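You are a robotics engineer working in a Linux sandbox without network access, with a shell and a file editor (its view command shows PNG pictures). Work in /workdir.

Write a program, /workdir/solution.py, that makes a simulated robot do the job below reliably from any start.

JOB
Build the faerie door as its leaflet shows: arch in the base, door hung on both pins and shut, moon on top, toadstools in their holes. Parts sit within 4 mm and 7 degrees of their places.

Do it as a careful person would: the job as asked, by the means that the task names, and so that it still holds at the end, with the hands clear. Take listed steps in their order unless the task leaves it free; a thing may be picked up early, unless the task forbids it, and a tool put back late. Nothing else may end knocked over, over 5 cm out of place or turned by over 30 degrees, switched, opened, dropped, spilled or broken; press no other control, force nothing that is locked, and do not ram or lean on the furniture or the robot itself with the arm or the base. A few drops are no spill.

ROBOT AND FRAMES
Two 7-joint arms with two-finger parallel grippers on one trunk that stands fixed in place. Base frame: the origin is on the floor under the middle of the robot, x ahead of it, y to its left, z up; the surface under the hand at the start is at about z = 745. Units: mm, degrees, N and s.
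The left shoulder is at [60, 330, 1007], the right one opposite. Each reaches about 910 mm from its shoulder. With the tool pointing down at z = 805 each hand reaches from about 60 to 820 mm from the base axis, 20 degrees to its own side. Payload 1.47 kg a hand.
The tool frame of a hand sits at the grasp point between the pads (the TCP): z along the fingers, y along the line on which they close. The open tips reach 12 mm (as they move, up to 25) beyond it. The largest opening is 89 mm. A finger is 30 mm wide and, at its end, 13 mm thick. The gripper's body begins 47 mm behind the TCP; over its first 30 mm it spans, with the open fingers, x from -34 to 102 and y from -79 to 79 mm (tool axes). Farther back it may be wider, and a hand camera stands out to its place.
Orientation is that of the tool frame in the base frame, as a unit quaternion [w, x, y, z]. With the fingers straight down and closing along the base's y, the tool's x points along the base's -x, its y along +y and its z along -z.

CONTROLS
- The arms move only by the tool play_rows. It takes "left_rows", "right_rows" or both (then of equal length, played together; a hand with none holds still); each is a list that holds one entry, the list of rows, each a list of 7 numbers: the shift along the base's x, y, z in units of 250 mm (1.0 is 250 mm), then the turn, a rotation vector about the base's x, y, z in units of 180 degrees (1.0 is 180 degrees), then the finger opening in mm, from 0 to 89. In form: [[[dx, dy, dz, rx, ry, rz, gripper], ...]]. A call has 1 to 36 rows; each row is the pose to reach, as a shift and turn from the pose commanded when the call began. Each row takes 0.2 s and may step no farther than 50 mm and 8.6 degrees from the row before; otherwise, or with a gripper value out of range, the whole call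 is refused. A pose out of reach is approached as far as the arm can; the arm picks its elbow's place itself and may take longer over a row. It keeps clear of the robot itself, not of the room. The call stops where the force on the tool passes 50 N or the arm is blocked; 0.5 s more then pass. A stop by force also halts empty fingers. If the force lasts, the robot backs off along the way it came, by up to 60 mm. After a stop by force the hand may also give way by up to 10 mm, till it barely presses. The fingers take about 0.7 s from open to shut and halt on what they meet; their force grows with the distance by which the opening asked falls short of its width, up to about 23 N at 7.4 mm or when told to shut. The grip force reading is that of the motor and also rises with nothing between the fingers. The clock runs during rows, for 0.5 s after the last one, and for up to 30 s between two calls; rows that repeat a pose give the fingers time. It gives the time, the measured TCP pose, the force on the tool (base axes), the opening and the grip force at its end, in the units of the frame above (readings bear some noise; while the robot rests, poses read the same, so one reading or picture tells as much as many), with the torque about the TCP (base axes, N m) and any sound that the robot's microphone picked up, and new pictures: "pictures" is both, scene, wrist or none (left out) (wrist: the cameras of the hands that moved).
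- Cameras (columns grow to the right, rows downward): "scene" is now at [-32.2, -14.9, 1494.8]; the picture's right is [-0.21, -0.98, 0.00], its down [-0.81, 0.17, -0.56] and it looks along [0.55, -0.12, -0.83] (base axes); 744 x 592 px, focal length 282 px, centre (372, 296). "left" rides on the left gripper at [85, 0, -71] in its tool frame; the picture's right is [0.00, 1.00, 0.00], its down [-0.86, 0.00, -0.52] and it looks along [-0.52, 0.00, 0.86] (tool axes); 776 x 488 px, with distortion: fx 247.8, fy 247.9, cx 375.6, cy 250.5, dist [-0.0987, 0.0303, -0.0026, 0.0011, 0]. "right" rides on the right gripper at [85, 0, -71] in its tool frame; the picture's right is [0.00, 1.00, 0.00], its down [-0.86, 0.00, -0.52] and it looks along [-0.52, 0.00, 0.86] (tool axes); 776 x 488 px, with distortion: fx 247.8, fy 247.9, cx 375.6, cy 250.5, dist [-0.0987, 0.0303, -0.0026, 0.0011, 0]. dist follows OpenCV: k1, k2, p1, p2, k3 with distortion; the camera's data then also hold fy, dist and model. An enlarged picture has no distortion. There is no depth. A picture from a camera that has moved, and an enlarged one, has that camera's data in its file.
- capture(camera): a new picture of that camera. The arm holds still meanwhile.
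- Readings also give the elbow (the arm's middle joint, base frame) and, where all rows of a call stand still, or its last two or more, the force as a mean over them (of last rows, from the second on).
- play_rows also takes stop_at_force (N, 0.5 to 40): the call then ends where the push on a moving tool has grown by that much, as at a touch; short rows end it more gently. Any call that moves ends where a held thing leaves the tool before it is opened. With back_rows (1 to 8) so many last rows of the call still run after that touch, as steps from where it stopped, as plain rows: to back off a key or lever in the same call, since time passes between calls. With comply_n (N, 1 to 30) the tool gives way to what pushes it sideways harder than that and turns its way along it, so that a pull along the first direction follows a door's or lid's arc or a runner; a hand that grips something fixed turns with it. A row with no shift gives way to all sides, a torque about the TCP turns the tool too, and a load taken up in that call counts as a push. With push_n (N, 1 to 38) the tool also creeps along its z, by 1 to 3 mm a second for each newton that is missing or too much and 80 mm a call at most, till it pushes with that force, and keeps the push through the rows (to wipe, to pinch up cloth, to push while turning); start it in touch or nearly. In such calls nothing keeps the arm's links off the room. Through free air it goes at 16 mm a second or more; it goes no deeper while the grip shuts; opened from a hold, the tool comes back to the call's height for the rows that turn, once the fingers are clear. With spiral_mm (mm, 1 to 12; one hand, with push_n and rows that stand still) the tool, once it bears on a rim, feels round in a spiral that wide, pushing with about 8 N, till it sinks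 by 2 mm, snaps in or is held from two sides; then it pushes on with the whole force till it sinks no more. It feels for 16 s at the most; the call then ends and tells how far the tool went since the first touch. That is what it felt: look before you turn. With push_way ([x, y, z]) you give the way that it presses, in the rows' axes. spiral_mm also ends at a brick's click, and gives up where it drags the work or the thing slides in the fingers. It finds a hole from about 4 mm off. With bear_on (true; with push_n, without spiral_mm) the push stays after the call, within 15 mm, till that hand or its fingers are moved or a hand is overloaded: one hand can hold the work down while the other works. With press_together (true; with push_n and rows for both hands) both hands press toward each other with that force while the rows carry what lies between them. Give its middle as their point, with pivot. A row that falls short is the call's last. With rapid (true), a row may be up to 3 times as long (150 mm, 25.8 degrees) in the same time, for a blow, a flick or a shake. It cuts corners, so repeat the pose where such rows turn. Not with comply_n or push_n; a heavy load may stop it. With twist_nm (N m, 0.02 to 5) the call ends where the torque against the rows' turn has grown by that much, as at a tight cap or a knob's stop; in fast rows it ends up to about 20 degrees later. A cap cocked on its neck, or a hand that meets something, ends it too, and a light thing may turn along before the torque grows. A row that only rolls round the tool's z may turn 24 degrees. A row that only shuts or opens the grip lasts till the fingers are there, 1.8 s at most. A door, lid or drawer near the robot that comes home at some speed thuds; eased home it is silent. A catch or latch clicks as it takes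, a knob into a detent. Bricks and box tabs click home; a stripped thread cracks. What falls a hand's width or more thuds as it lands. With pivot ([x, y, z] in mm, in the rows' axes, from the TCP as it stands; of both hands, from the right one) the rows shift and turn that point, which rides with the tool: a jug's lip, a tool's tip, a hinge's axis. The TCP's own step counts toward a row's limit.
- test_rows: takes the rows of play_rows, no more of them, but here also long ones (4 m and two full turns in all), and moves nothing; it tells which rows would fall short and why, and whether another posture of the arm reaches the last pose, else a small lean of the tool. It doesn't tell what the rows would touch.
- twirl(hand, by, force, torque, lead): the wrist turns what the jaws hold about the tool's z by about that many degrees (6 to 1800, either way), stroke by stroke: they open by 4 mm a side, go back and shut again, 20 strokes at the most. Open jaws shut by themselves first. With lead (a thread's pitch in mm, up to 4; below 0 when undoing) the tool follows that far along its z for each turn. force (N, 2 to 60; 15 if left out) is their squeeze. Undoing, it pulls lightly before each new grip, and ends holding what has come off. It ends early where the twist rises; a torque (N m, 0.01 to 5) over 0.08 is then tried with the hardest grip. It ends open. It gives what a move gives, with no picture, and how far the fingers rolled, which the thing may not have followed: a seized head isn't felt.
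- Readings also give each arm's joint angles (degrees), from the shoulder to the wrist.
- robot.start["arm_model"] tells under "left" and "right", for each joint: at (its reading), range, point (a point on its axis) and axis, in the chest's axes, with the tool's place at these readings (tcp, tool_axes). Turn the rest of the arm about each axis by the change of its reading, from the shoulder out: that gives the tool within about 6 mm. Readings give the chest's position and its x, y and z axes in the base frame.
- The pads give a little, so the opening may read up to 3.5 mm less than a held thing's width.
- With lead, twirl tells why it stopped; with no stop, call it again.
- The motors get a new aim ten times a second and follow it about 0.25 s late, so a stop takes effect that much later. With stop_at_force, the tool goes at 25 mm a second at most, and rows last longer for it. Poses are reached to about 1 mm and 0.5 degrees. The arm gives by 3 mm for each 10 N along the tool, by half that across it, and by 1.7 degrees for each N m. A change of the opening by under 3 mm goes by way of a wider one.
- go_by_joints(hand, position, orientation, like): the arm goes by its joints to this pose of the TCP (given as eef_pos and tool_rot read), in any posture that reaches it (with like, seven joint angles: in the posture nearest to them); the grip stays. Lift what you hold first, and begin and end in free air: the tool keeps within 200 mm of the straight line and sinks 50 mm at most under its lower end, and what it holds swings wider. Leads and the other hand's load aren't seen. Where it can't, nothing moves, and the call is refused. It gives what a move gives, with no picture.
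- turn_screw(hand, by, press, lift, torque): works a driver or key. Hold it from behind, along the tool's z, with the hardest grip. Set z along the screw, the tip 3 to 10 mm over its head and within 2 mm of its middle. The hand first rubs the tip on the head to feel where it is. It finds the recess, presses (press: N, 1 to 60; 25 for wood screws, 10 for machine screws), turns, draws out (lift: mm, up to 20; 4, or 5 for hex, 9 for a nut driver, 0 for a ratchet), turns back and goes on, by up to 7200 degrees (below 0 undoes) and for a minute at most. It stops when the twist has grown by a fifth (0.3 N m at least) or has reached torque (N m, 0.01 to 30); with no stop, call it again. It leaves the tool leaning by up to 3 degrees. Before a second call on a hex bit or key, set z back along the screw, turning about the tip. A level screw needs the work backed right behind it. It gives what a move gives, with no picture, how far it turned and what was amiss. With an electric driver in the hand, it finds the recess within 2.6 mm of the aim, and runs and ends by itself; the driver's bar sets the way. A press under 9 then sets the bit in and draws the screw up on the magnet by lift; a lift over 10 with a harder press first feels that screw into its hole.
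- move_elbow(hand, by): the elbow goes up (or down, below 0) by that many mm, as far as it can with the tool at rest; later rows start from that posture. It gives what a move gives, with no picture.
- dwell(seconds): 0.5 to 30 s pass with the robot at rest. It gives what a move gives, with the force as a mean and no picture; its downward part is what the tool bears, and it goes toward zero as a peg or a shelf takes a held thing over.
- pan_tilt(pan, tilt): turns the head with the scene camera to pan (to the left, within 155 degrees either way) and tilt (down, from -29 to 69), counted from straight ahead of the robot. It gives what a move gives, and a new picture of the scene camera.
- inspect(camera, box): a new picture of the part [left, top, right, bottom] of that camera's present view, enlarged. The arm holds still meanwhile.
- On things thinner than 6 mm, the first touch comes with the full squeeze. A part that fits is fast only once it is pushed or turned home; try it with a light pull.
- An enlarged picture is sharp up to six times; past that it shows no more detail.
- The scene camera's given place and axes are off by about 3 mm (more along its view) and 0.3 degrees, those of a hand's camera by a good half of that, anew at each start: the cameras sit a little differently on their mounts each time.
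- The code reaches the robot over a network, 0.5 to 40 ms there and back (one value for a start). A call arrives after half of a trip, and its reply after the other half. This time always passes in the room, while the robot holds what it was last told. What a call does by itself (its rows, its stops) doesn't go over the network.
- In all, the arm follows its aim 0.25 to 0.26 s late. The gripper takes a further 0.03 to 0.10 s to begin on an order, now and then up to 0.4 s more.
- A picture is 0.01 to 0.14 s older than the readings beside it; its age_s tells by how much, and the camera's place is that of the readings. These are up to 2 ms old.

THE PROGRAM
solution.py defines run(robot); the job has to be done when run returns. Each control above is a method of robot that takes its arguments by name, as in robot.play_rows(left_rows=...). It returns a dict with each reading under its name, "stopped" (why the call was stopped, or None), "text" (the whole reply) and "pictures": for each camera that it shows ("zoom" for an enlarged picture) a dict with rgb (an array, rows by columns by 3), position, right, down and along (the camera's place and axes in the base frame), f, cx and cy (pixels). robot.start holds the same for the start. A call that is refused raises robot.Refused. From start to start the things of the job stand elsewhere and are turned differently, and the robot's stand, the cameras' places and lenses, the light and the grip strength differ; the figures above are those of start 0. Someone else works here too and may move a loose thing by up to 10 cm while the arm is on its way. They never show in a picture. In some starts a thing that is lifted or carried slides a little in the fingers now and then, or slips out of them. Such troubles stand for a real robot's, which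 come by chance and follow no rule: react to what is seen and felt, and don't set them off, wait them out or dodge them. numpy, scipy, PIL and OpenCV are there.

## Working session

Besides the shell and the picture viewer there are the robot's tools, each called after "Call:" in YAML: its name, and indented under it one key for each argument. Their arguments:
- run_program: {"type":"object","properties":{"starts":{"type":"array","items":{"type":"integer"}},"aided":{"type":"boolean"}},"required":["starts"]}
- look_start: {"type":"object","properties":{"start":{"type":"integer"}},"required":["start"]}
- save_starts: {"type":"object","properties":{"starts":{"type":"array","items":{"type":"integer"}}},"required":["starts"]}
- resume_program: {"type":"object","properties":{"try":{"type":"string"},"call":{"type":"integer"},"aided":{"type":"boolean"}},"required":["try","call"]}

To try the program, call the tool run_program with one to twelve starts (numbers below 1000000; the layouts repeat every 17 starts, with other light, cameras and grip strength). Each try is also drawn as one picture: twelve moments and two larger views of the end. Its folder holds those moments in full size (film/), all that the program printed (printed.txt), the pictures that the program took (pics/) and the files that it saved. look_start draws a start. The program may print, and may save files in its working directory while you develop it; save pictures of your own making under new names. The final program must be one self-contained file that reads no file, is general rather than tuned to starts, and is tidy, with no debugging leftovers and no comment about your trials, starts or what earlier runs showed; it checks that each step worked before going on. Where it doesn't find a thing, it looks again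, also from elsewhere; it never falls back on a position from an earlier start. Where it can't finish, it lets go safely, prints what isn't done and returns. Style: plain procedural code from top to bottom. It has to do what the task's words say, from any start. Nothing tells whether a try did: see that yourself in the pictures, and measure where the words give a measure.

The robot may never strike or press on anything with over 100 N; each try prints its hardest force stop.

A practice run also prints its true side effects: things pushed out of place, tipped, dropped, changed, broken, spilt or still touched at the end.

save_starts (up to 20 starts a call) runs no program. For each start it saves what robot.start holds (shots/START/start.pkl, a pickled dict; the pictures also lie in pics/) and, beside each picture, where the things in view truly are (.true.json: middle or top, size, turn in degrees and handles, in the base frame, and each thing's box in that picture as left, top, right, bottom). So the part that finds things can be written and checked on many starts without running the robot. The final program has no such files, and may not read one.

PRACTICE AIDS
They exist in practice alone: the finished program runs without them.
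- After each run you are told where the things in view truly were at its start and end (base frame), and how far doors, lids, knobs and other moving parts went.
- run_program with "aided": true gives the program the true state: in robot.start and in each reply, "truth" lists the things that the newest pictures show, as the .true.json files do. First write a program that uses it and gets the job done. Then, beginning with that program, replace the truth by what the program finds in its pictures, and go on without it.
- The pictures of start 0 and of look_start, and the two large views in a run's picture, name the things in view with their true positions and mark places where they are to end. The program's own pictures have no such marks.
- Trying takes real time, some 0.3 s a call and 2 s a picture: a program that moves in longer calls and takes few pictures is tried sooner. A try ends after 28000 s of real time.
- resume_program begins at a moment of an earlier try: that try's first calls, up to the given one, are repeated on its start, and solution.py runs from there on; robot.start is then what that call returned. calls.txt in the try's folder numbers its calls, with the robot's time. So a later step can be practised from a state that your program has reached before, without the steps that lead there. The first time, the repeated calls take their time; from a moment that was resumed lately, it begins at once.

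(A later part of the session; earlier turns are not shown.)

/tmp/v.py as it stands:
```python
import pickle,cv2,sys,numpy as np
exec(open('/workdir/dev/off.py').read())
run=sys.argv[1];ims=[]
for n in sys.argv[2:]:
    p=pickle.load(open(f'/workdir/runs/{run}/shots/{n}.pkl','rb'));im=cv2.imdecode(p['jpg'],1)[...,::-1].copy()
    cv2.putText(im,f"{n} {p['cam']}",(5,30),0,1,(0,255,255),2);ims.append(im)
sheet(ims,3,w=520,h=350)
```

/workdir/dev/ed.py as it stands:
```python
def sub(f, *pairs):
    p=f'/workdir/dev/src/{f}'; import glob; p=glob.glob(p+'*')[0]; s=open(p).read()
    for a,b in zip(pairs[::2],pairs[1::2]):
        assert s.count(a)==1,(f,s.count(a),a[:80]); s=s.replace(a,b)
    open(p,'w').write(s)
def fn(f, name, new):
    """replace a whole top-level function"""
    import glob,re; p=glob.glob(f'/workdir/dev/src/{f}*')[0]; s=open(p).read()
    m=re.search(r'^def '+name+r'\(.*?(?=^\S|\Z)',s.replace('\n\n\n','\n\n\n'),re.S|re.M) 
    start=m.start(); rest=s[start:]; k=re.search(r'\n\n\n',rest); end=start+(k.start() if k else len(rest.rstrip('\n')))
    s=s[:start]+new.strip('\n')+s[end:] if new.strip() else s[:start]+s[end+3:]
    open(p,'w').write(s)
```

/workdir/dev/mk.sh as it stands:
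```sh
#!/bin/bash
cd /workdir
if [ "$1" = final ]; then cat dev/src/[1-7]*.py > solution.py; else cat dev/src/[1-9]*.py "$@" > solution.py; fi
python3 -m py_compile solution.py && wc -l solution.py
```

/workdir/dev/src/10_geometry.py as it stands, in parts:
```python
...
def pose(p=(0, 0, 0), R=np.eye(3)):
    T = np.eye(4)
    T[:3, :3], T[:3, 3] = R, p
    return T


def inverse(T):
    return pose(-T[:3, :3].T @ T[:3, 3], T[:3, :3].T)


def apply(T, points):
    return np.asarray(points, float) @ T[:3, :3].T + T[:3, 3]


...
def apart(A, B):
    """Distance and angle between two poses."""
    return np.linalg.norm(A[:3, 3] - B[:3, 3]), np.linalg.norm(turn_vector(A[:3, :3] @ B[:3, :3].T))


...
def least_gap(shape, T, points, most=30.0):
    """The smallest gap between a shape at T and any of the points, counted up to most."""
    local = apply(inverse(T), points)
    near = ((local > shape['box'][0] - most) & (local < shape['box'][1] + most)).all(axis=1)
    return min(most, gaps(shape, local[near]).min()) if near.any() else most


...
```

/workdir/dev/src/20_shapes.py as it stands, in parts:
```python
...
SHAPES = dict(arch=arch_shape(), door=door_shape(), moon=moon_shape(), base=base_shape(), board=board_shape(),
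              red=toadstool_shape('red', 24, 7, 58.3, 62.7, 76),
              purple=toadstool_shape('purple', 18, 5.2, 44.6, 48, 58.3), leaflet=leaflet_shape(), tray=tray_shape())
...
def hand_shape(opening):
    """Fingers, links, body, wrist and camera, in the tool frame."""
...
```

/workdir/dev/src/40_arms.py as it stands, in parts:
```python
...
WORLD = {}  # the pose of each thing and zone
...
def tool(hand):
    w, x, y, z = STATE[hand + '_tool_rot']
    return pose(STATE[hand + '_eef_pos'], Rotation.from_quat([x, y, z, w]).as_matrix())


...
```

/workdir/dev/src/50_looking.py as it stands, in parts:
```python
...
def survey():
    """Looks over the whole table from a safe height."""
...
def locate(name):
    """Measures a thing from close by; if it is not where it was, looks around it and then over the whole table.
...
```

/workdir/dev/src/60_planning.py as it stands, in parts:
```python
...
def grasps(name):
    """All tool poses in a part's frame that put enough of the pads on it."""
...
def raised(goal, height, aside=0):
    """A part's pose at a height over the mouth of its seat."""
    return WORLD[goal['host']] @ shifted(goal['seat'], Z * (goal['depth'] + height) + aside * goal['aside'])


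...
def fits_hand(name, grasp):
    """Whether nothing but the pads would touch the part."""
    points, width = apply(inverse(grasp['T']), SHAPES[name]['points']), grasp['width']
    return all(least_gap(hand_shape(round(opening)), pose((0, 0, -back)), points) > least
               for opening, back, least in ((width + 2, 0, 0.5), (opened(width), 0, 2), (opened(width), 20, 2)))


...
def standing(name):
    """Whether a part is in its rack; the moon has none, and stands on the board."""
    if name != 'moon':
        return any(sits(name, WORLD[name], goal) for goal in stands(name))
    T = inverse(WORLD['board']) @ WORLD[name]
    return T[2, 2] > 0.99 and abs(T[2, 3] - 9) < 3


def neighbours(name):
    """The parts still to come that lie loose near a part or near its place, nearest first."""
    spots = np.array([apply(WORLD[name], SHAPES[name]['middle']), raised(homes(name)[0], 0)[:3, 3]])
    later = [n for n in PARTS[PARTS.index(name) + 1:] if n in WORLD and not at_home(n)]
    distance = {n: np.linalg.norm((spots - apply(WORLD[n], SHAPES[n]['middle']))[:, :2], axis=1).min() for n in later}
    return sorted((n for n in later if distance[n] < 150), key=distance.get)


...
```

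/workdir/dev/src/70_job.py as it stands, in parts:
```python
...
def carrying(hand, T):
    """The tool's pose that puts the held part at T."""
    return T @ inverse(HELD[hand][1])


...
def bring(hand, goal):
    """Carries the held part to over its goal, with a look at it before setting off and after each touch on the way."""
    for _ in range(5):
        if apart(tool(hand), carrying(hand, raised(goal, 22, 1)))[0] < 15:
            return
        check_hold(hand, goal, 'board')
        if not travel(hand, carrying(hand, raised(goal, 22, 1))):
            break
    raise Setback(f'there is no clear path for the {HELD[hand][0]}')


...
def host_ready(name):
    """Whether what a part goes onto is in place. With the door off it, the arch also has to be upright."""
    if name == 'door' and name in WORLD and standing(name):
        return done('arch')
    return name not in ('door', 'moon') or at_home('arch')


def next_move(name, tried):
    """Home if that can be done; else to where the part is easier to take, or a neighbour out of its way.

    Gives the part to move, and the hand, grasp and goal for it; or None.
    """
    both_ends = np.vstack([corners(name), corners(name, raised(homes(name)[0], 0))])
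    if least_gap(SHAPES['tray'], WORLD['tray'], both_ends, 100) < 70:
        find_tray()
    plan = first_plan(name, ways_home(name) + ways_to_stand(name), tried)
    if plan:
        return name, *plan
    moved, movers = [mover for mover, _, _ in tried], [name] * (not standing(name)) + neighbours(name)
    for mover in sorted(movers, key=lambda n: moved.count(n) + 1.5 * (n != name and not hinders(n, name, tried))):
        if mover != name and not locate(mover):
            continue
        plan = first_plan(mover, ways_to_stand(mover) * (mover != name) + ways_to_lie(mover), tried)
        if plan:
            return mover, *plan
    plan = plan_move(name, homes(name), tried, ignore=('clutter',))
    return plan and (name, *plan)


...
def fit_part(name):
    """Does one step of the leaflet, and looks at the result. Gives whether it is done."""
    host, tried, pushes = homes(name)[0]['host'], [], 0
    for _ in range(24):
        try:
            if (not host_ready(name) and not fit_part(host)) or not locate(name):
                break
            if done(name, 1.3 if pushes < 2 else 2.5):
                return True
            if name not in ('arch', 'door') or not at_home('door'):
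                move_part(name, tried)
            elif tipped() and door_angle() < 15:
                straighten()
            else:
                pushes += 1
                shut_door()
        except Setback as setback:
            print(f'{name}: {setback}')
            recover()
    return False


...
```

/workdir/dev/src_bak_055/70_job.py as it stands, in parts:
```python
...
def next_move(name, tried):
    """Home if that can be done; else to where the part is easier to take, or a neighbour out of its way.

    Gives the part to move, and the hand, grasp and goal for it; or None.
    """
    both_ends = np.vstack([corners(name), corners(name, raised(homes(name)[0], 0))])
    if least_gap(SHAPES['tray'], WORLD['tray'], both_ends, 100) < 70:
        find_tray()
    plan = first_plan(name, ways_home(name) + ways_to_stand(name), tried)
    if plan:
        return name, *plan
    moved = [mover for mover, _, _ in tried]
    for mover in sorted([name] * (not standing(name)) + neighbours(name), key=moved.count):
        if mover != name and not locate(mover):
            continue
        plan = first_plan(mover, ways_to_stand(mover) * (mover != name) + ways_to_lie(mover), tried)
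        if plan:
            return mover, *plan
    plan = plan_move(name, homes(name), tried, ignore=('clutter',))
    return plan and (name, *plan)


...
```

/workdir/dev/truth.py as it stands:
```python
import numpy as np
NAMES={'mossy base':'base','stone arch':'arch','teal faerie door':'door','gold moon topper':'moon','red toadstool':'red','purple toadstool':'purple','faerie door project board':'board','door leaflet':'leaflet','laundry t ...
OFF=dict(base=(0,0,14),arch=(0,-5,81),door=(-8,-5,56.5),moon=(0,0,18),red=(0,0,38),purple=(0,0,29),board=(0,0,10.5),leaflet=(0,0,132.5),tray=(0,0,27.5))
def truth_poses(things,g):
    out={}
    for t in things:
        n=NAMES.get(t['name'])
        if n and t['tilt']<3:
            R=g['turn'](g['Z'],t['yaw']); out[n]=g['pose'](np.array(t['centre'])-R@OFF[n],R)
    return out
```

```bash
cd /workdir; cat dev/plantest.py | head -40; cat > /tmp/t1.py <<'E'
exec(open('/workdir/dev/plantest.py').read().split("if __name__")[0])
for g in grasps('door'):
    if g['kind'][0]==1 and g['kind'][2]==0 and g['kind'][1] in (-40,-50,-60,-70,-90,40,50) :
        points=apply(inverse(g['T']), SHAPES['door']['points'])
        gs=[least_gap(hand_shape(round(o)), pose((0,0,-b)), points) for o,b in ((76,0),(88,0),(88,20))]
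        if fits_hand('door',g): print(g['kind'], g['T'][:3,3].round(1), round(g['cost']), np.round(gs,1))
E
python3 /tmp/t1.py | head -70
```

```text
"""offline planner test: python3 dev/plantest.py layouts..."""
import sys,glob,pickle,json,time
sys.path.insert(0,'/workdir/dev')
exec(''.join(open(f).read() for f in sorted(glob.glob('/workdir/dev/src/[1-7]*.py'))))
from truth import *
np.set_printoptions(suppress=True,precision=1,linewidth=170)
def setup(s):
    st=pickle.load(open(f'/workdir/shots/{s}/start.pkl','rb'));STATE.update(st)
    th=sum([json.load(open(f'/workdir/shots/{s}/pics/000_{c}.true.json'))['things'] for c in ('scene','left','right')],[])
    WORLD.clear();WORLD.update(truth_poses(th,globals()));set_board(WORLD['board']);WORLD.update(wall=pose(),bounds=pose())
    for h in HANDS:
        T=PARKED[h];x,y,z,w=Rotation.from_matrix(T[:3,:3]).as_quat()
        STATE[h+'_eef_pos']=T[:3,3];STATE[h+'_tool_rot']=[w,x,y,z];STATE[h+'_joint angles']=posture(h,T)
def why(hand,T,opening,load=None,ignore=()):
    q=posture(hand,T)
    if q is None: return 'no posture'
    return q.round(),{n:round(room(hand,T,q,opening,load,ignore=[m for m in WORLD if m!=n]),1) for n in ['none']+list(WORLD) if n not in ignore and room(hand,T,q,opening,load,ignore=[m for m in WORLD if m!=n])<10}
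if __name__=='__main__':
  for s in map(int,sys.argv[1:]):
    setup(s);out=[]
    for n in PARTS:
        if n not in WORLD: out.append(n+' ?');continue
        t=time.time();p=choose_move(n,[])
        out.append(f"{n}:{p and (p[0][0],p[1]['kind'],round(p[1]['cost']),p[2]['host'])} {time.time()-t:.0f}s".replace("'",'').replace(' ',''))
        g=p[2] if p and p[2]['host']!='board' else homes(n)[0]
        WORLD[n]=raised(g,-g['depth']) if n!='door' else WORLD['arch']@hung(0)
    print(s,*out,flush=True)
(1, -90, 0) [ 0. 11. 47.] 18 [ 1.  5. 16.]
(1, -90, 0) [ 0. 13. 47.] 19 [ 1.  5. 18.]
(1, -70, 0) [ 0.  10.4 50.8] 19 [1.  3.1 9.6]
(1, -70, 0) [ 0.  12.1 46.1] 22 [ 1.   4.4 11.1]
(1, -70, 0) [ 0.  12.3 51.5] 23 [ 1.   3.1 11.4]
(1, -60, 0) [ 0.  12.1 48.2] 25 [1.  6.2 9. ]
(1, -50, 0) [ 0.  11.7 50.3] 25 [1.  3.9 7. ]
(1, -70, 0) [ 0.  13.5 42.3] 26 [ 0.8  4.3 12.6]
(1, -70, 0) [ 0.  14.  46.8] 26 [ 1.   6.3 13.1]
(1, -90, 0) [ 0. 15. 47.] 27 [ 1.  6. 20.]
(1, -70, 0) [ 0.  14.1 52.1] 28 [ 1.   3.1 13.1]
(1, -60, 0) [ 0.  13.8 49.2] 28 [ 1.   6.2 10.6]
(1, -50, 0) [ 0.  13.2 51.6] 28 [1.  3.9 7.4]
(1, -60, 0) [ 0.  14.1 44.7] 29 [ 1.   7.  10.5]
(1, -40, 0) [ 0.  14.  49.7] 30 [1.  5.  6.4]
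(1, 50, 0) [  0.  -14.2  47.2] 30 [0.8 2.7 2.7]
(1, -50, 0) [ 0.  14.2 47.2] 30 [1.  7.  8.5]
(1, -70, 0) [ 0.  15.3 43. ] 30 [ 1.   6.3 14.1]
(1, -70, 0) [ 0.  14.8 38.6] 31 [ 0.8  4.3 13.6]
(1, -70, 0) [ 0.  15.8 47.4] 32 [ 1.   7.  15.1]
(1, -60, 0) [ 0.  15.8 45.7] 32 [ 1.   7.  12.3]
(1, 50, 0) [  0.  -15.8  48.5] 32 [1.  2.7 3.5]
(1, -50, 0) [ 0.  14.7 52.8] 32 [1.  3.9 9. ]
(1, -60, 0) [ 0.  15.5 50.2] 33 [ 1.   6.2 12. ]
(1, -40, 0) [ 0.  15.3 51.2] 33 [1. 5. 7.]
(1, -50, 0) [ 0.  15.8 48.5] 33 [ 1.  7. 10.]
(1, -70, 0) [ 0.  16.  52.8] 34 [ 1.   3.1 14.8]
(1, -60, 0) [ 0.  16.1 41.3] 35 [ 1.   7.  12.5]
(1, -50, 0) [ 0.  16.3 54.1] 35 [ 1.   3.9 10.4]
(1, -90, 0) [ 0. 17. 47.] 35 [ 1.  7. 22.]
(1, 50, 0) [  0.  -17.3  49.8] 35 [1.  2.7 4.9]
(1, 50, 0) [  0.  -16.8  44.1] 35 [0.8 4.8 6.7]
(1, -70, 0) [ 0.  16.7 39.2] 36 [ 1.   6.3 15.6]
(1, -70, 0) [ 0.  17.2 43.7] 36 [ 1.  7. 16.]
(1, -50, 0) [ 0.  16.8 44.1] 36 [ 1.  7. 11.]
(1, 40, 0) [  0.  -17.1  47.1] 36 [1.  2.8 2.8]
(1, -60, 0) [ 0.  17.3 51.2] 36 [ 1.   6.2 13.5]
(1, -40, 0) [ 0.  17.1 47.1] 36 [1.  7.  8.3]
(1, -40, 0) [ 0.  16.6 52.7] 36 [1. 5. 8.]
(1, -60, 0) [ 0.  17.5 46.7] 37 [ 1.   7.  13.7]
(1, -90, 0) [ 0. 17. 42.] 37 [ 1.   3.9 22. ]
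(1, -90, 0) [ 0. 17. 52.] 37 [ 1.   3.9 22. ]
(1, 40, 0) [  0.  -18.3  48.6] 37 [1.  2.8 2.8]
(1, -50, 0) [ 0.  17.3 49.8] 37 [ 1.   7.  11.4]
(1, 50, 0) [  0.  -18.3  45.4] 38 [1.  6.7 6.7]
(1, -50, 0) [ 0.  17.8 55.4] 38 [ 1.   3.9 11.9]
(1, -60, 0) [ 0.  17.8 42.3] 38 [ 1.   7.  13.9]
(1, -70, 0) [ 0.  17.7 48.1] 38 [ 1.   7.  16.5]
(1, -70, 0) [ 0.  17.9 53.5] 38 [ 1.   3.1 16.6]
(1, 50, 0) [  0.  -18.8  51.1] 39 [1.  2.7 6.3]
(1, -50, 0) [ 0.  18.3 45.4] 39 [ 1.   7.  12.6]
(1, -40, 0) [ 0.  17.8 54.3] 39 [1.  5.  9.1]
(1, -50, 0) [ 0.  18.8 51.1] 39 [ 1.   7.  13.1]
(1, -40, 0) [ 0.  18.3 48.6] 39 [1.  7.  9.7]
(1, -60, 0) [ 0.  19.  52.2] 40 [ 1.   6.2 15.2]
(1, 40, 0) [  0.  -19.6  50.2] 40 [1.  2.8 4.1]
(1, -60, 0) [ 0.  19.3 47.7] 40 [ 1.   7.  15.5]
(1, -50, 0) [ 0.  19.3 56.7] 40 [ 1.   3.9 13.4]
(1, 50, 0) [  0.  -19.9  46.7] 40 [1.  6.7 7.7]
(1, -70, 0) [ 0.  18.6 39.9] 41 [ 1.   7.  17.1]
(1, 50, 0) [  0.  -20.4  52.3] 41 [1.  2.7 7.7]
(1, -40, 0) [ 0.  19.1 55.8] 42 [ 1.   5.  10.4]
(1, -70, 0) [ 0.  19.1 44.4] 42 [ 1.   7.  17.6]
(1, -60, 0) [ 0.  19.5 43.3] 43 [ 1.   7.  15.9]
(1, 40, 0) [  0.  -20.9  51.7] 43 [1.  2.8 5.2]
```

```bash
cd /workdir; python3 /tmp/v.py 063_start242 177 180 183 44 198 217
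```

```text
(no output)
```

View /tmp/a.png

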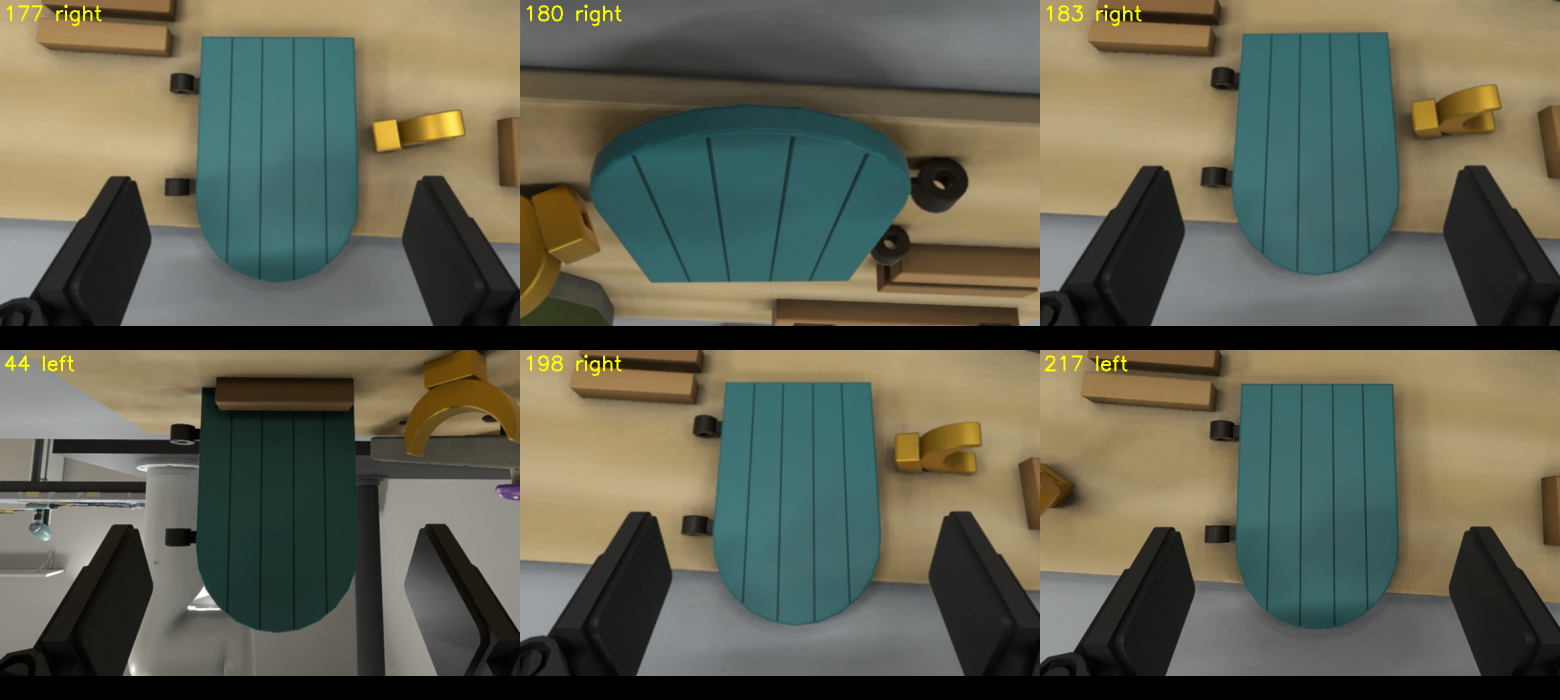

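```bash
cd /workdir; cat dev/src/50_looking.py; awk '$1>=435 && $1<=455' runs/063_start242/log.txt | grep -v ' play ' | cut -c1-200 | grep -v plan_move
```

```text
# ---------------------------------------------------------------- looking

PARTS = ('arch', 'door', 'moon', 'red', 'purple')
FREE = (20, 20, 20, 20, 20, 20)  # the doubt about a thing that may lie anyhow: along and about x, y and z
FLAT = (20, 20, 0.01, 0.002, 0.002, 10)  # the doubt about a thing that stands flat at a known height
FIXED = (0.001,) * 6
YAWS = dict(base=(-180, 180), board=(-175, -5), leaflet=(-125, -55), tray=(-110, -70))  # how each may be turned
# The turn that leaves a part's outline much the same, and the paint that gives it away.
REVERSED = dict(arch=(pose(R=turn(Z, 180)), 'iron'), door=(pose(R=turn(Z, 180)), 'iron'),
                red=(pose(128 * Z, turn(X, 180)), 'cream'), purple=(pose(98 * Z, turn(X, 180)), 'cream'))
ROLLED = [pose(30 * Z, turn(Y, roll)) @ pose(-30 * Z) for roll in (0, -16, 16, -32, 32)]  # the moon, on its round back
WHITE = {}  # for each camera: the table's colour
MOUNT = {}  # for each camera: its pose on the hand, or the correction of its given pose on the head


def camera_pose(picture):
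    left, _, right = np.linalg.svd(np.array([picture['right'], picture['down'], picture['along']]).T)
    return pose(picture['position'], left @ right)


def camera_now(camera):
    return (STATE['scene'] if camera == 'scene' else tool(camera)) @ MOUNT[camera]


def robot_parts():
    """The hands and the links of the arms, which may hide things."""
    parts = [(hand_shape(round(STATE[hand + '_grip_width'])), tool(hand)) for hand in HANDS]
    for hand in HANDS:
        top, elbow, wrist = forward(hand, joints(hand))[1][[1, 3, 5]]
        for a, b in ((elbow, top), (wrist, elbow)):
            parts.append((ARM_LINK, pose(a, turn(unit(np.cross(Z, b - a)), angle(Z, b - a)))))
    return parts


def photograph(camera, points, margin=15):
    """An enlarged picture of the points, with some mm around them; a camera's first one takes in more of the table."""
    lens, margin = STATE['robot'].start['pictures'][camera], margin + 25 * (camera not in WHITE)
    local = apply(inverse(camera_now(camera)), points)
    depth = np.maximum(local[:, 2:], 40)
    flat = np.vstack([(local[:, :2] + side * margin) / depth for side in (-1, 1)]).clip(-1.3, 1.3)
    k1, k2 = lens.get('dist', (0, 0))[:2]
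    r2 = (flat ** 2).sum(axis=1, keepdims=True)
    size = np.array(lens['rgb'].shape[1::-1])
    pixels = (flat * (1 + k1 * r2 + k2 * r2 ** 2) * lens['f'] + (lens['cx'], lens['cy'])).clip(0, size)
    half = size / 2 * np.clip((np.ptp(pixels, axis=0) / size).max(), 1 / 6, 1)
    centre = np.clip((pixels.min(axis=0) + pixels.max(axis=0)) / 2, half, size - half)
    box = np.rint([*(centre - half), *(centre + half)]).astype(int).tolist()
    picture = command('inspect', camera=camera, box=box)['pictures']['zoom']
    shot = dict(rgb=cv2.GaussianBlur(np.float32(picture['rgb']), (0, 0), 0.8), f=picture['f'], maps={},
                camera=camera_now(camera), centre=np.array([picture['cx'], picture['cy']]) - 0.5, hands=robot_parts())
    if camera not in WHITE:
        WHITE[camera] = table_colour(shot)
    cut_off = shot['rgb'][..., 0] > 250
    shot['rgb'] /= WHITE[camera]
    red, green, blue = shot['rgb'][cut_off].T
    shot['rgb'][cut_off, 0] = np.maximum(red, 1.6 * green - 0.6 * blue)  # overexposed wood and gold lose their red
    return shot


def table_colour(shot):
    """The table's colour in a picture. Taken as white, it makes the most spots look like table, wood and moss."""
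    grid = apply(WORLD['table'], list(product(range(-450, 451, 10), range(-220, 221, 10), (0,))))
    grid = grid[framed(shot, project(shot, grid)[0])]
    u, v = np.rint(project(shot, grid)[0]).astype(int).T
    covers = [(SHAPES[name], WORLD[name]) for name in ('board', 'base') if name in WORLD] + shot['hands']
    colours, bare = shot['rgb'][v, u] + 1, ~hidden(grid, shot['camera'][:3, 3], covers)
    bare |= bare.sum() < 30
    seen = colours / RANDOM.choice(colours[bare], 200)[:, None]
    table, wood, moss = (likeness(seen, PAINTS.index(paint)) for paint in ('table', 'wood', 'moss'))
    best = np.argmax(sum(np.sqrt(like.sum(axis=1)) for like in (table * bare, wood, moss)))
    colours = colours[bare & (table[best] > 0.5)]
    warmth = colours[:, 0] / colours[:, 2]  # the paper and the tray are warmer
    colours = colours[warmth <= np.median(warmth)]
    return np.median(colours[colours.sum(axis=1) >= np.percentile(colours.sum(axis=1), 30)], axis=0)


def corners(name, T=None):
    return apply(WORLD[name] if T is None else T, SHAPES[name]['corners'])


def note(name, T):
    """Keeps a thing's newly measured pose. The parts seated on it have moved along."""
    for part in PARTS:
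        if homes(part)[0]['host'] == name and at_home(part):
            note(part, T @ inverse(WORLD[name]) @ WORLD[part])
    WORLD[name] = T


def things_beside(name):
    return [n for n in WORLD if n != name and n not in ZONES]


def in_hand(name):
    return any(name == held for held, _ in HELD.values())


def in_the_way(name, supports=True):
    """The other things that may hide some of this one."""
    names = PARTS + (('base', 'board') if supports else ())
    return ([(SHAPES[n], WORLD[n]) for n in names if n != name and n in WORLD]
            + [(SHAPES[n], tool(hand) @ G) for hand, (n, G) in HELD.items() if n != name])


def viewpoint(hand, middle, distance, sights, name=None, lean=10):
    """Takes the hand to where its camera sees the middle from a new side. Gives whether it could."""
    lens, now, options = MOUNT[hand][:3, 3], joints(hand), []
    spot = lens + distance * np.array([-0.36, 0, 0.93])
    probes = apply(WORLD[name], painted(SHAPES[name])[:60, :3]) if name in WORLD else middle[None]
    for yaw, tilt, back in product(range(0, 360, 30), (-15, 0, 15, 30, 45), (0, 50, 110)):
        R = turn(Z, yaw) @ DOWN @ turn(Y, -tilt)
        T = pose(middle - R @ (spot + back * unit(spot - lens)), R)
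        sight = unit(apply(T, lens) - middle)
        sameness = max([0] + [45 - angle(sight, earlier) for earlier in sights])
        options.append((sameness + 0.15 * back + 0.4 * abs(tilt - lean) + RANDOM.uniform(0, 3), T, sight))
    options.sort(key=lambda option: option[0])
    screens = in_the_way(name, False) + [(SHAPES[n], WORLD[n]) for n in ('tray', 'leaflet') if n in WORLD]
    scored = []
    for cost, T, sight in options:
        if scored and cost > min(score[0] for score in scored) and len(scored) > 5:
            break
        q = posture(hand, T)
        if q is not None and room(hand, T, q, 89, HELD.get(hand)) > 12:
            covered = hidden(probes, apply(T, lens), screens).mean()
            stretched = max(0, 48 - q[3])  # a straight arm does not follow a path well
            scored.append((cost + 0.05 * abs(q - now).max() + 60 * covered + 2 * stretched, T, sight))
    for _, T, sight in sorted(scored, key=lambda score: score[0])[:4]:
        if travel(hand, T):
            sights.append(sight)
            return True
    return False


def views(hand, name, leans, sights):
    """Pictures of a thing from several sides, best from others than those in sights."""
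    shape = SHAPES[name]
    middle, distance = apply(WORLD[name], shape['middle']), 165 + 0.9 * shape['radius']
    return [photograph(hand, corners(name), 20) for lean in leans
            if viewpoint(hand, middle, distance, sights, name, lean)]


def hands_near(point):
    """Both hands, the handier first: the one that is out already, unless the point is far from it."""
    def cost(hand):
        distance = np.linalg.norm((point - shoulder(hand))[:2])
        return max(distance, 600) + 0.1 * distance + 60 * parked(hand)
    return sorted(HANDS, key=cost)


def close_views(name, sights):
    """Two views with the nearer hand, or with the other where that one finds no way."""
    near, far = hands_near(WORLD[name][:3, 3])
    return views(near, name, (10, 10), sights) or views(far, name, (10, 10), sights)


def best_of(*found):
    """The surest of some (pose, sureness) pairs."""
    return max(found, key=lambda candidate: candidate[1])


def measure(name, T, shots, reaches=(6, 3, 1.5, 1), doubt=FREE, axes=np.eye(3)):
    """Fits a thing to pictures. Gives its pose, and from 0 to 1 how sure it is that the thing is there."""
    others = in_the_way(name)
    T, met, _ = fit(SHAPES[name], T, shots, reaches, doubt, axes, others)
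    return T, met * min(1, colour_share(SHAPES[name], T, shots, others, SHAPES[name]['paint']) / 0.7)


def measure_part(name, T, shots, reaches=(6, 3, 1.5, 1)):
    """Like measure, but where a part looks much the same when turned, it finds out how it is turned."""
    if name == 'moon':
        return best_of(*(measure(name, T @ roll, shots, reaches) for roll in ROLLED))
    if name not in REVERSED:
        return measure(name, T, shots, reaches, FLAT if name == 'base' else FREE)
    reverse, paint = REVERSED[name]
    found = [measure(name, guess, shots, reaches) for guess in (T, T @ reverse)]
    signs = [0.5 * colour_share(SHAPES[name], T, shots, in_the_way(name), PAINTS.index(paint)) + 0.3 * rests(name, T)
             for T, _ in found]
    return found[np.argmax([sure + sign for (_, sure), sign in zip(found, signs)])]


def likely_poses(name):
    """Where a thing was last seen; once in place, the arch may have tipped since, and the door swung."""
    if name == 'arch' and at_home(name):
        return [WORLD[name]] + [upright(WORLD[name]) @ pose(R=turn(X, lean)) for lean in (0, 2, 4, 5.5, -2, -4, -5.5)]
    if name == 'door' and at_home(name):
        return [WORLD[name]] + [WORLD['arch'] @ hung(degrees) for degrees in range(0, 121, 6)]
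    return [WORLD[name]]


def measure_host(host, shots):
    """Sees whether a thing that parts go into is still in its place, and just where."""
    rocking = 0.3 if host == 'arch' else 0.01
    doubt, found = (1, 1, 0.15, rocking, rocking, 0.5), []
    for guess in likely_poses(host):
        if all(sure < 0.6 for _, sure in found):
            found += [measure(host, guess, shots, reaches, doubt) for reaches in ((3, 2, 1), (10, 6, 3, 2, 1))]
    T, sure = best_of(*found)
    if sure > 0.25:
        note(host, T)
    return sure > 0.25


def check_host(name, shots):
    """If a part is near its seat, measures its host and sets the pictures right by it."""
    home = homes(name)[0] if name in PARTS else None
    if home and home['host'] in WORLD and np.linalg.norm((WORLD[name] - raised(home, 0))[:3, 3]) < 100:
        if measure_host(home['host'], shots):
            for shot in shots:
                align(shot, home['host'], (3, 1.5, 1), 0.5)


def align(shot, name, reaches, doubt):
    """Corrects a picture's camera by a thing whose pose is known. Gives the correction and the share of edges met."""
    _, met, correction = fit(SHAPES[name], WORLD[name], [shot], reaches, FIXED, others=in_the_way(name), mount=doubt)
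    shot['camera'] = shot['camera'] @ correction
    return correction, met


def rests(name, T):
    """Whether a part at T would be borne, and sink into nothing that is surely there but its own seat."""
    points, home = apply(T, SHAPES[name]['points']), homes(name)[0]
    gap = {n: least_gap(SHAPES[n], WORLD[n], points) for n in ('table', *things_beside(name))}
    allowed = dict(table=6, leaflet=8, base=5, **{n: 5 for n in PARTS[:PARTS.index(name)] if at_home(n)})
    if home['host'] in WORLD and np.linalg.norm((T - raised(home, -home['depth']))[:3, 3]) < 15:
        allowed[home['host']] = 30
    return (in_hand(name) or min(gap.values()) < 8) and all(gap.get(n, 0) > -mm for n, mm in allowed.items())


def search(name, shots, points):
    """The likeliest pose of a part near any of the points, however it lies, and how sure that is."""
    shape, others, found = SHAPES[name], in_the_way(name, False), [(None, 0)]
    skin = shape['skin'][shape['skin'][:, 6] == shape['paint'], :3]
    if 'leaflet' in WORLD:
        points = points[gaps(SHAPES['leaflet'], apply(inverse(WORLD['leaflet']), points)) > 6]
    for spot in colour_spots(shape, shots, points, others, 5):
        Rs = Rotation.from_quat(RANDOM.normal(size=(1500, 4))).as_matrix()
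        ps = spot - np.einsum('nij,nj->ni', Rs, RANDOM.choice(skin, len(Rs)))
        for guess, _ in climb(shape, Rs, ps, shots, others):
            T, sure = measure_part(name, guess, shots, (8, 4, 2, 1.5))
            found.append((T, sure * (1 if rests(name, T) else 0.4)))
        if max(sure for _, sure in found) > 0.5:
            break
    return best_of(*found)


def search_flat(name, shots, z, region):
    """The likeliest pose of a thing that stands flat at height z, and how sure that is."""
    yaws = YAWS[name]
    Rs = np.array([turn(Z, yaw) for yaw in RANDOM.uniform(*yaws, 2500)])
    ps = RANDOM.uniform((*region[0], z), (*region[1], z), (len(Rs), 3))
    found = []
    for guess, score in climb(SHAPES[name], Rs, ps, shots, in_the_way(name, False), np.array([X, Y]), np.array([Z])):
        for spin in (0, 180):
            T = guess @ pose(R=turn(Z, spin))
            inside = abs(T[:2, 3] - T[:2, 3].clip(*region)).max() < 40
            if inside and yaws[0] <= np.degrees(np.arctan2(T[1, 0], T[0, 0])) <= yaws[1]:
                T, sure = measure(name, T, shots, (16, 8, 4, 2), FLAT)
                found.append((T, sure * min(1, max(score, 0) / 0.6)))
    return best_of(*found, (None, 0))


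def search_furniture(name, shots):
    """The board lies on the table and the base on the board; the leaflet stands behind them."""
    x, _, z = WORLD['table'][:3, 3]
    near, far = (x + 150, x + 450) if name == 'leaflet' else (280, 800)
    return search_flat(name, shots, z + 9 * (name == 'base'), ((near, -480), (far, 480)))


def grid_around(T, half_width, half_depth, step=8):
    """Points over the table around a pose."""
    xs, ys = np.arange(-half_width, half_width + 1, step), np.arange(-half_depth, half_depth + 1, step)
    return apply(T, list(product(xs, ys, (6, 16, 35, 60, 80, 120))))


def set_board(T):
    WORLD.update(board=T, table=T, clutter=pose(T[:3, 3]))


def table_picture(camera):
    return photograph(camera, apply(WORLD['table'], list(product((-450, 450), (-250, 380), (0, 220)))), 0)


def scene_picture(pan, tilt):
    """Both arms out of the way, and the table as the head sees it."""
    for hand in HANDS:
        park(hand)
    STATE['scene'] = camera_pose(command('pan_tilt', pan=pan, tilt=tilt)['pictures']['scene'])
    return table_picture('scene')


def wide_pictures():
    """The table from the head at several turns; while the board or the base is missing, also from the parked hands."""
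    for pan, tilt in ((0, 52), (-12, 47), (12, 56)):
        yield scene_picture(pan, tilt)
    for hand in HANDS:
        if 'board' not in WORLD or 'base' not in WORLD:
            yield table_picture(hand)


def find_furniture():
    """The board, the base and the leaflet, roughly; it looks again where it is in doubt."""
    best = dict(board=0.15, base=0.15, leaflet=0.15)
    for shot in wide_pictures():
        for name in best:
            T, sure = search_furniture(name, [shot])
            if sure > best[name]:
                WORLD[name], best[name] = T, sure
                if name == 'board':
                    set_board(T)
        if min(best.values()) > 0.3:
            break
    if 'board' not in WORLD or 'base' not in WORLD:
        raise Setback('the board or the base is not to be seen')


def calibration_views(hand):
    """Pictures of the base at several turns and leans of the hand, and the base's pose that suits them all."""
    for _ in range(3):
        shots, doubt = views(hand, 'base', (0, 35, 0, 35), []), (20, 20, 20, 0.005, 0.005, 20)
        T, _, correction = fit(SHAPES['base'], WORLD['base'], shots, (16, 8, 4, 2, 1.5, 1), doubt, mount=1)
        corrected = [dict(shot, camera=shot['camera'] @ correction) for shot in shots]
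        if len(shots) > 2 and min(measure('base', T, [shot], (1.5,), FIXED)[1] for shot in corrected) > 0.25:
            WORLD['base'] = T
            return shots, T
        WHITE.pop(hand, None)
        find_furniture()
    raise Setback(f'the {hand} camera does not see the base')


def calibrate():
    """Finds how each camera sits on its hand, and the height of the board."""
    expected = WORLD['base'][2, 3]
    seen = {hand: calibration_views(hand) for hand in hands_near(WORLD['base'][:3, 3])}
    height = np.median([expected] + [T[2, 3] for _, T in seen.values()])
    for hand, (shots, T) in seen.items():
        level = shifted(T, Z * (height - T[2, 3]))
        WORLD['base'], _, correction = fit(SHAPES['base'], level, shots, (16, 8, 4, 2, 1.5, 1), FLAT, mount=1)
        MOUNT[hand] = MOUNT[hand] @ correction
    set_board(shifted(WORLD['board'], Z * (height - 9 - WORLD['board'][2, 3])))


def overview(hand):
    """Wide pictures of the board and the table around it, from above and from other sides each time."""
    shots, sights = [], [turn(Z, RANDOM.uniform(0, 360)) @ turn(Y, 20) @ Z]
    for x in (-120, 120, 0):
        middle = apply(WORLD['board'], (x, 0, 20))
        if viewpoint(hand, middle, 340, sights, lean=0):
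            area = apply(WORLD['board'], list(product((x - 230, x + 230), (-220, 220), (0,))))
            shots.append(photograph(hand, area, 0))
    return shots


def confirm_furniture(name, shots):
    """Measures the board, the base or the leaflet where it was last seen, or else searches for it."""
    T, sure = measure(name, WORLD[name], shots, (16, 8, 4, 2), FLAT) if name in WORLD else (None, 0)
    if sure < 0.3:
        T, sure = best_of((T, sure), search_furniture(name, shots))
    if sure > 0.2:
        note(name, T)


def find_parts(shots):
    """Confirms each part where it was last seen, or else searches the whole table for it."""
    for name in ('door', 'red', 'purple', 'moon', 'arch'):
        if in_hand(name):
            continue
        T, sure = measure(name, WORLD[name], shots, (8, 4, 2, 1.5)) if name in WORLD else (None, 0)
        if sure < 0.4:
            T, sure = best_of((T, sure), search(name, shots, grid_around(WORLD['board'], 400, 300)))
        if sure > 0.15:
            note(name, T)


def find_tray():
    """Measures the tray, for work close to it; while in doubt, it adds pictures from other sides."""
    x, y, z = WORLD['tray'][:3, 3]
    rim, sights, shots, found = apply(WORLD['tray'], (-115, 0, 55)), [], [], [(WORLD['tray'], 0.12)]
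    while len(found) < 4 and best_of(*found)[1] < 0.2:
        shots += [photograph('right', corners('tray'), 70) for _ in range(2) if viewpoint('right', rim, 330, sights)]
        found.append(search_flat('tray', shots, z, ((x - 90, y - 130), (x + 90, y + 50))) if shots else (None, 0))
    WORLD['tray'] = best_of(*found)[0]
    WORLD['wall'] = pose(Y * min(0, WORLD['tray'][1, 3] + 430))  # the wall is no nearer than the tray's far side


def survey():
    """Looks over the whole table from a safe height."""
    for hand in HANDS:
        go_up(hand)
    WORLD['unknown'] = WORLD['table']
    try:
        shots = overview(hands_near(WORLD['board'][:3, 3])[0])
    finally:
        del WORLD['unknown']
    scene = scene_picture(RANDOM.uniform(-8, 8), 52)
    for name in ('base', 'board'):
        confirm_furniture(name, shots or [scene])
    set_board(WORLD['board'])
    MOUNT['scene'] = MOUNT['scene'] @ align(scene, 'base', (16, 8, 4, 2), 1.5)[0]
    confirm_furniture('leaflet', [scene])
    find_parts(shots + [scene])


def locate(name):
    """Measures a thing from close by; if it is not where it was, looks around it and then over the whole table.

    Gives whether it was found.
    """
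    sights = []
    for _ in range(7):
        if name in WORLD:
            before, loose, shots = WORLD[name], name in PARTS and not at_home(name), close_views(name, sights)
            if shots:
                check_host(name, shots)
            T, sure = None, 0
            for guess in likely_poses(name):
                if shots and sure < 0.5:
                    T, sure = best_of((T, sure), measure_part(name, guess, shots))
            if sure < 0.45 and shots and name in PARTS:
                ground = pose((*apply(before, SHAPES[name]['middle'])[:2], WORLD['table'][2, 3]))
                T, sure = best_of((T, sure), search(name, shots, grid_around(ground, 100, 100, 5)))
            if sure > 0.3:
                note(name, T)
                if name in PARTS and not loose and not at_home(name):
                    continue  # it seems to have left its seat, which takes a second look to believe
                if len(shots) > 1 and np.linalg.norm((corners(name) - corners(name, before)).mean(axis=0)) < 25:
                    return True
                if loose:
                    continue
        survey()
    print(f'The {name} is not to be found.')
    return False
435  904s    !! put the moon left the fingers
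435  904s   recover 
436  906s   locate door 
440  914s    measure door [#163,#164] <391.4,234.6,768.9 yaw-30.4 z(-0.495,-0.861,-0.11)> sure 0.78 moved [1.5 0.9] 
440  914s    measure door [#163,#164] <391.4,234.7,768.9 yaw149.6 z(-0.495,-0.862,-0.11)> sure 0.46 moved [1.6 0.9] 
440  914s   locate -> True
440  915s   next_move door -> None (1.4s)
440  915s   shove door 0 
450  936s   locate door 
454  943s    measure door [#165,#166] <409.7,163.1,768.8 yaw-37.1 z(-0.593,-0.797,-0.11)> sure 0.09 moved [3.9 6.7] 
454  943s    measure door [#165,#166] <406.9,164.3,769.2 yaw148.6 z(-0.509,-0.849,-0.14)> sure 0.04 moved [3.2 2.2] 
454  944s    search door -> [<404.7,151.6,770.9 yaw-51.9 z(-0.775,-0.618,-0.13)>,0.62] (0.6s)
454  944s   locate -> True
454  945s   next_move door -> [door,right,grasp(1, -90, 0)c18<0.0,11.0,47.0 yaw90.0 z(0.000,-1.000,-0.00)>,goal(board<-34.8,-47.4,22.0 yaw0.0 z(0.000,-1.000,0.00)>)] (0.7s)
454  945s   take right door grasp(1, -90, 0)c18<0.0,11.0,47.0 yaw90.0 z(0.000,-1.000,-0.00)> 
```

```bash
cd /workdir; cp -r dev/src dev/src_bak_063; cat > /tmp/e.py <<'E'
exec(open('/workdir/dev/ed.py').read())
sub('70',"if apart(tool(hand), carrying(hand, raised(goal, 22, 1)))[0] < 15:","if max(apart(tool(hand), carrying(hand, raised(goal, 22, 1)))) < 15:",
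"""    moved, movers = [mover for mover, _, _ in tried], [name] * (not standing(name)) + neighbours(name)
""","""    moved = [mover for mover, _, _ in tried]
    movers = [name] * (not standing(name)) + [n for n in neighbours(name) if moved.count(n) < moved.count(name) + 2]
""",
"""        try:
            if (not host_ready(name) and not fit_part(host)) or not locate(name):
""","""        try:
            if tried and tried[-1][0] not in WORLD:  # the part moved last has slipped, and may lie anywhere
                survey()
            if (not host_ready(name) and not fit_part(host)) or not locate(name):
""")
E
python3 /tmp/e.py; diff -r dev/src dev/src_bak_063; dev/mk.sh; awk 'length>120' dev/src/[1-7]*
```

```text
diff -r dev/src/70_job.py dev/src_bak_063/70_job.py
99c99
<         if max(apart(tool(hand), carrying(hand, raised(goal, 22, 1)))) < 15:
---
>         if apart(tool(hand), carrying(hand, raised(goal, 22, 1)))[0] < 15:
297,298c297
<     moved = [mover for mover, _, _ in tried]
<     movers = [name] * (not standing(name)) + [n for n in neighbours(name) if moved.count(n) < moved.count(name) + 2]
---
>     moved, movers = [mover for mover, _, _ in tried], [name] * (not standing(name)) + neighbours(name)
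338,339d336
<             if tried and tried[-1][0] not in WORLD:  # the part moved last has slipped, and may lie anywhere
<                 survey()
2253 solution.py
```

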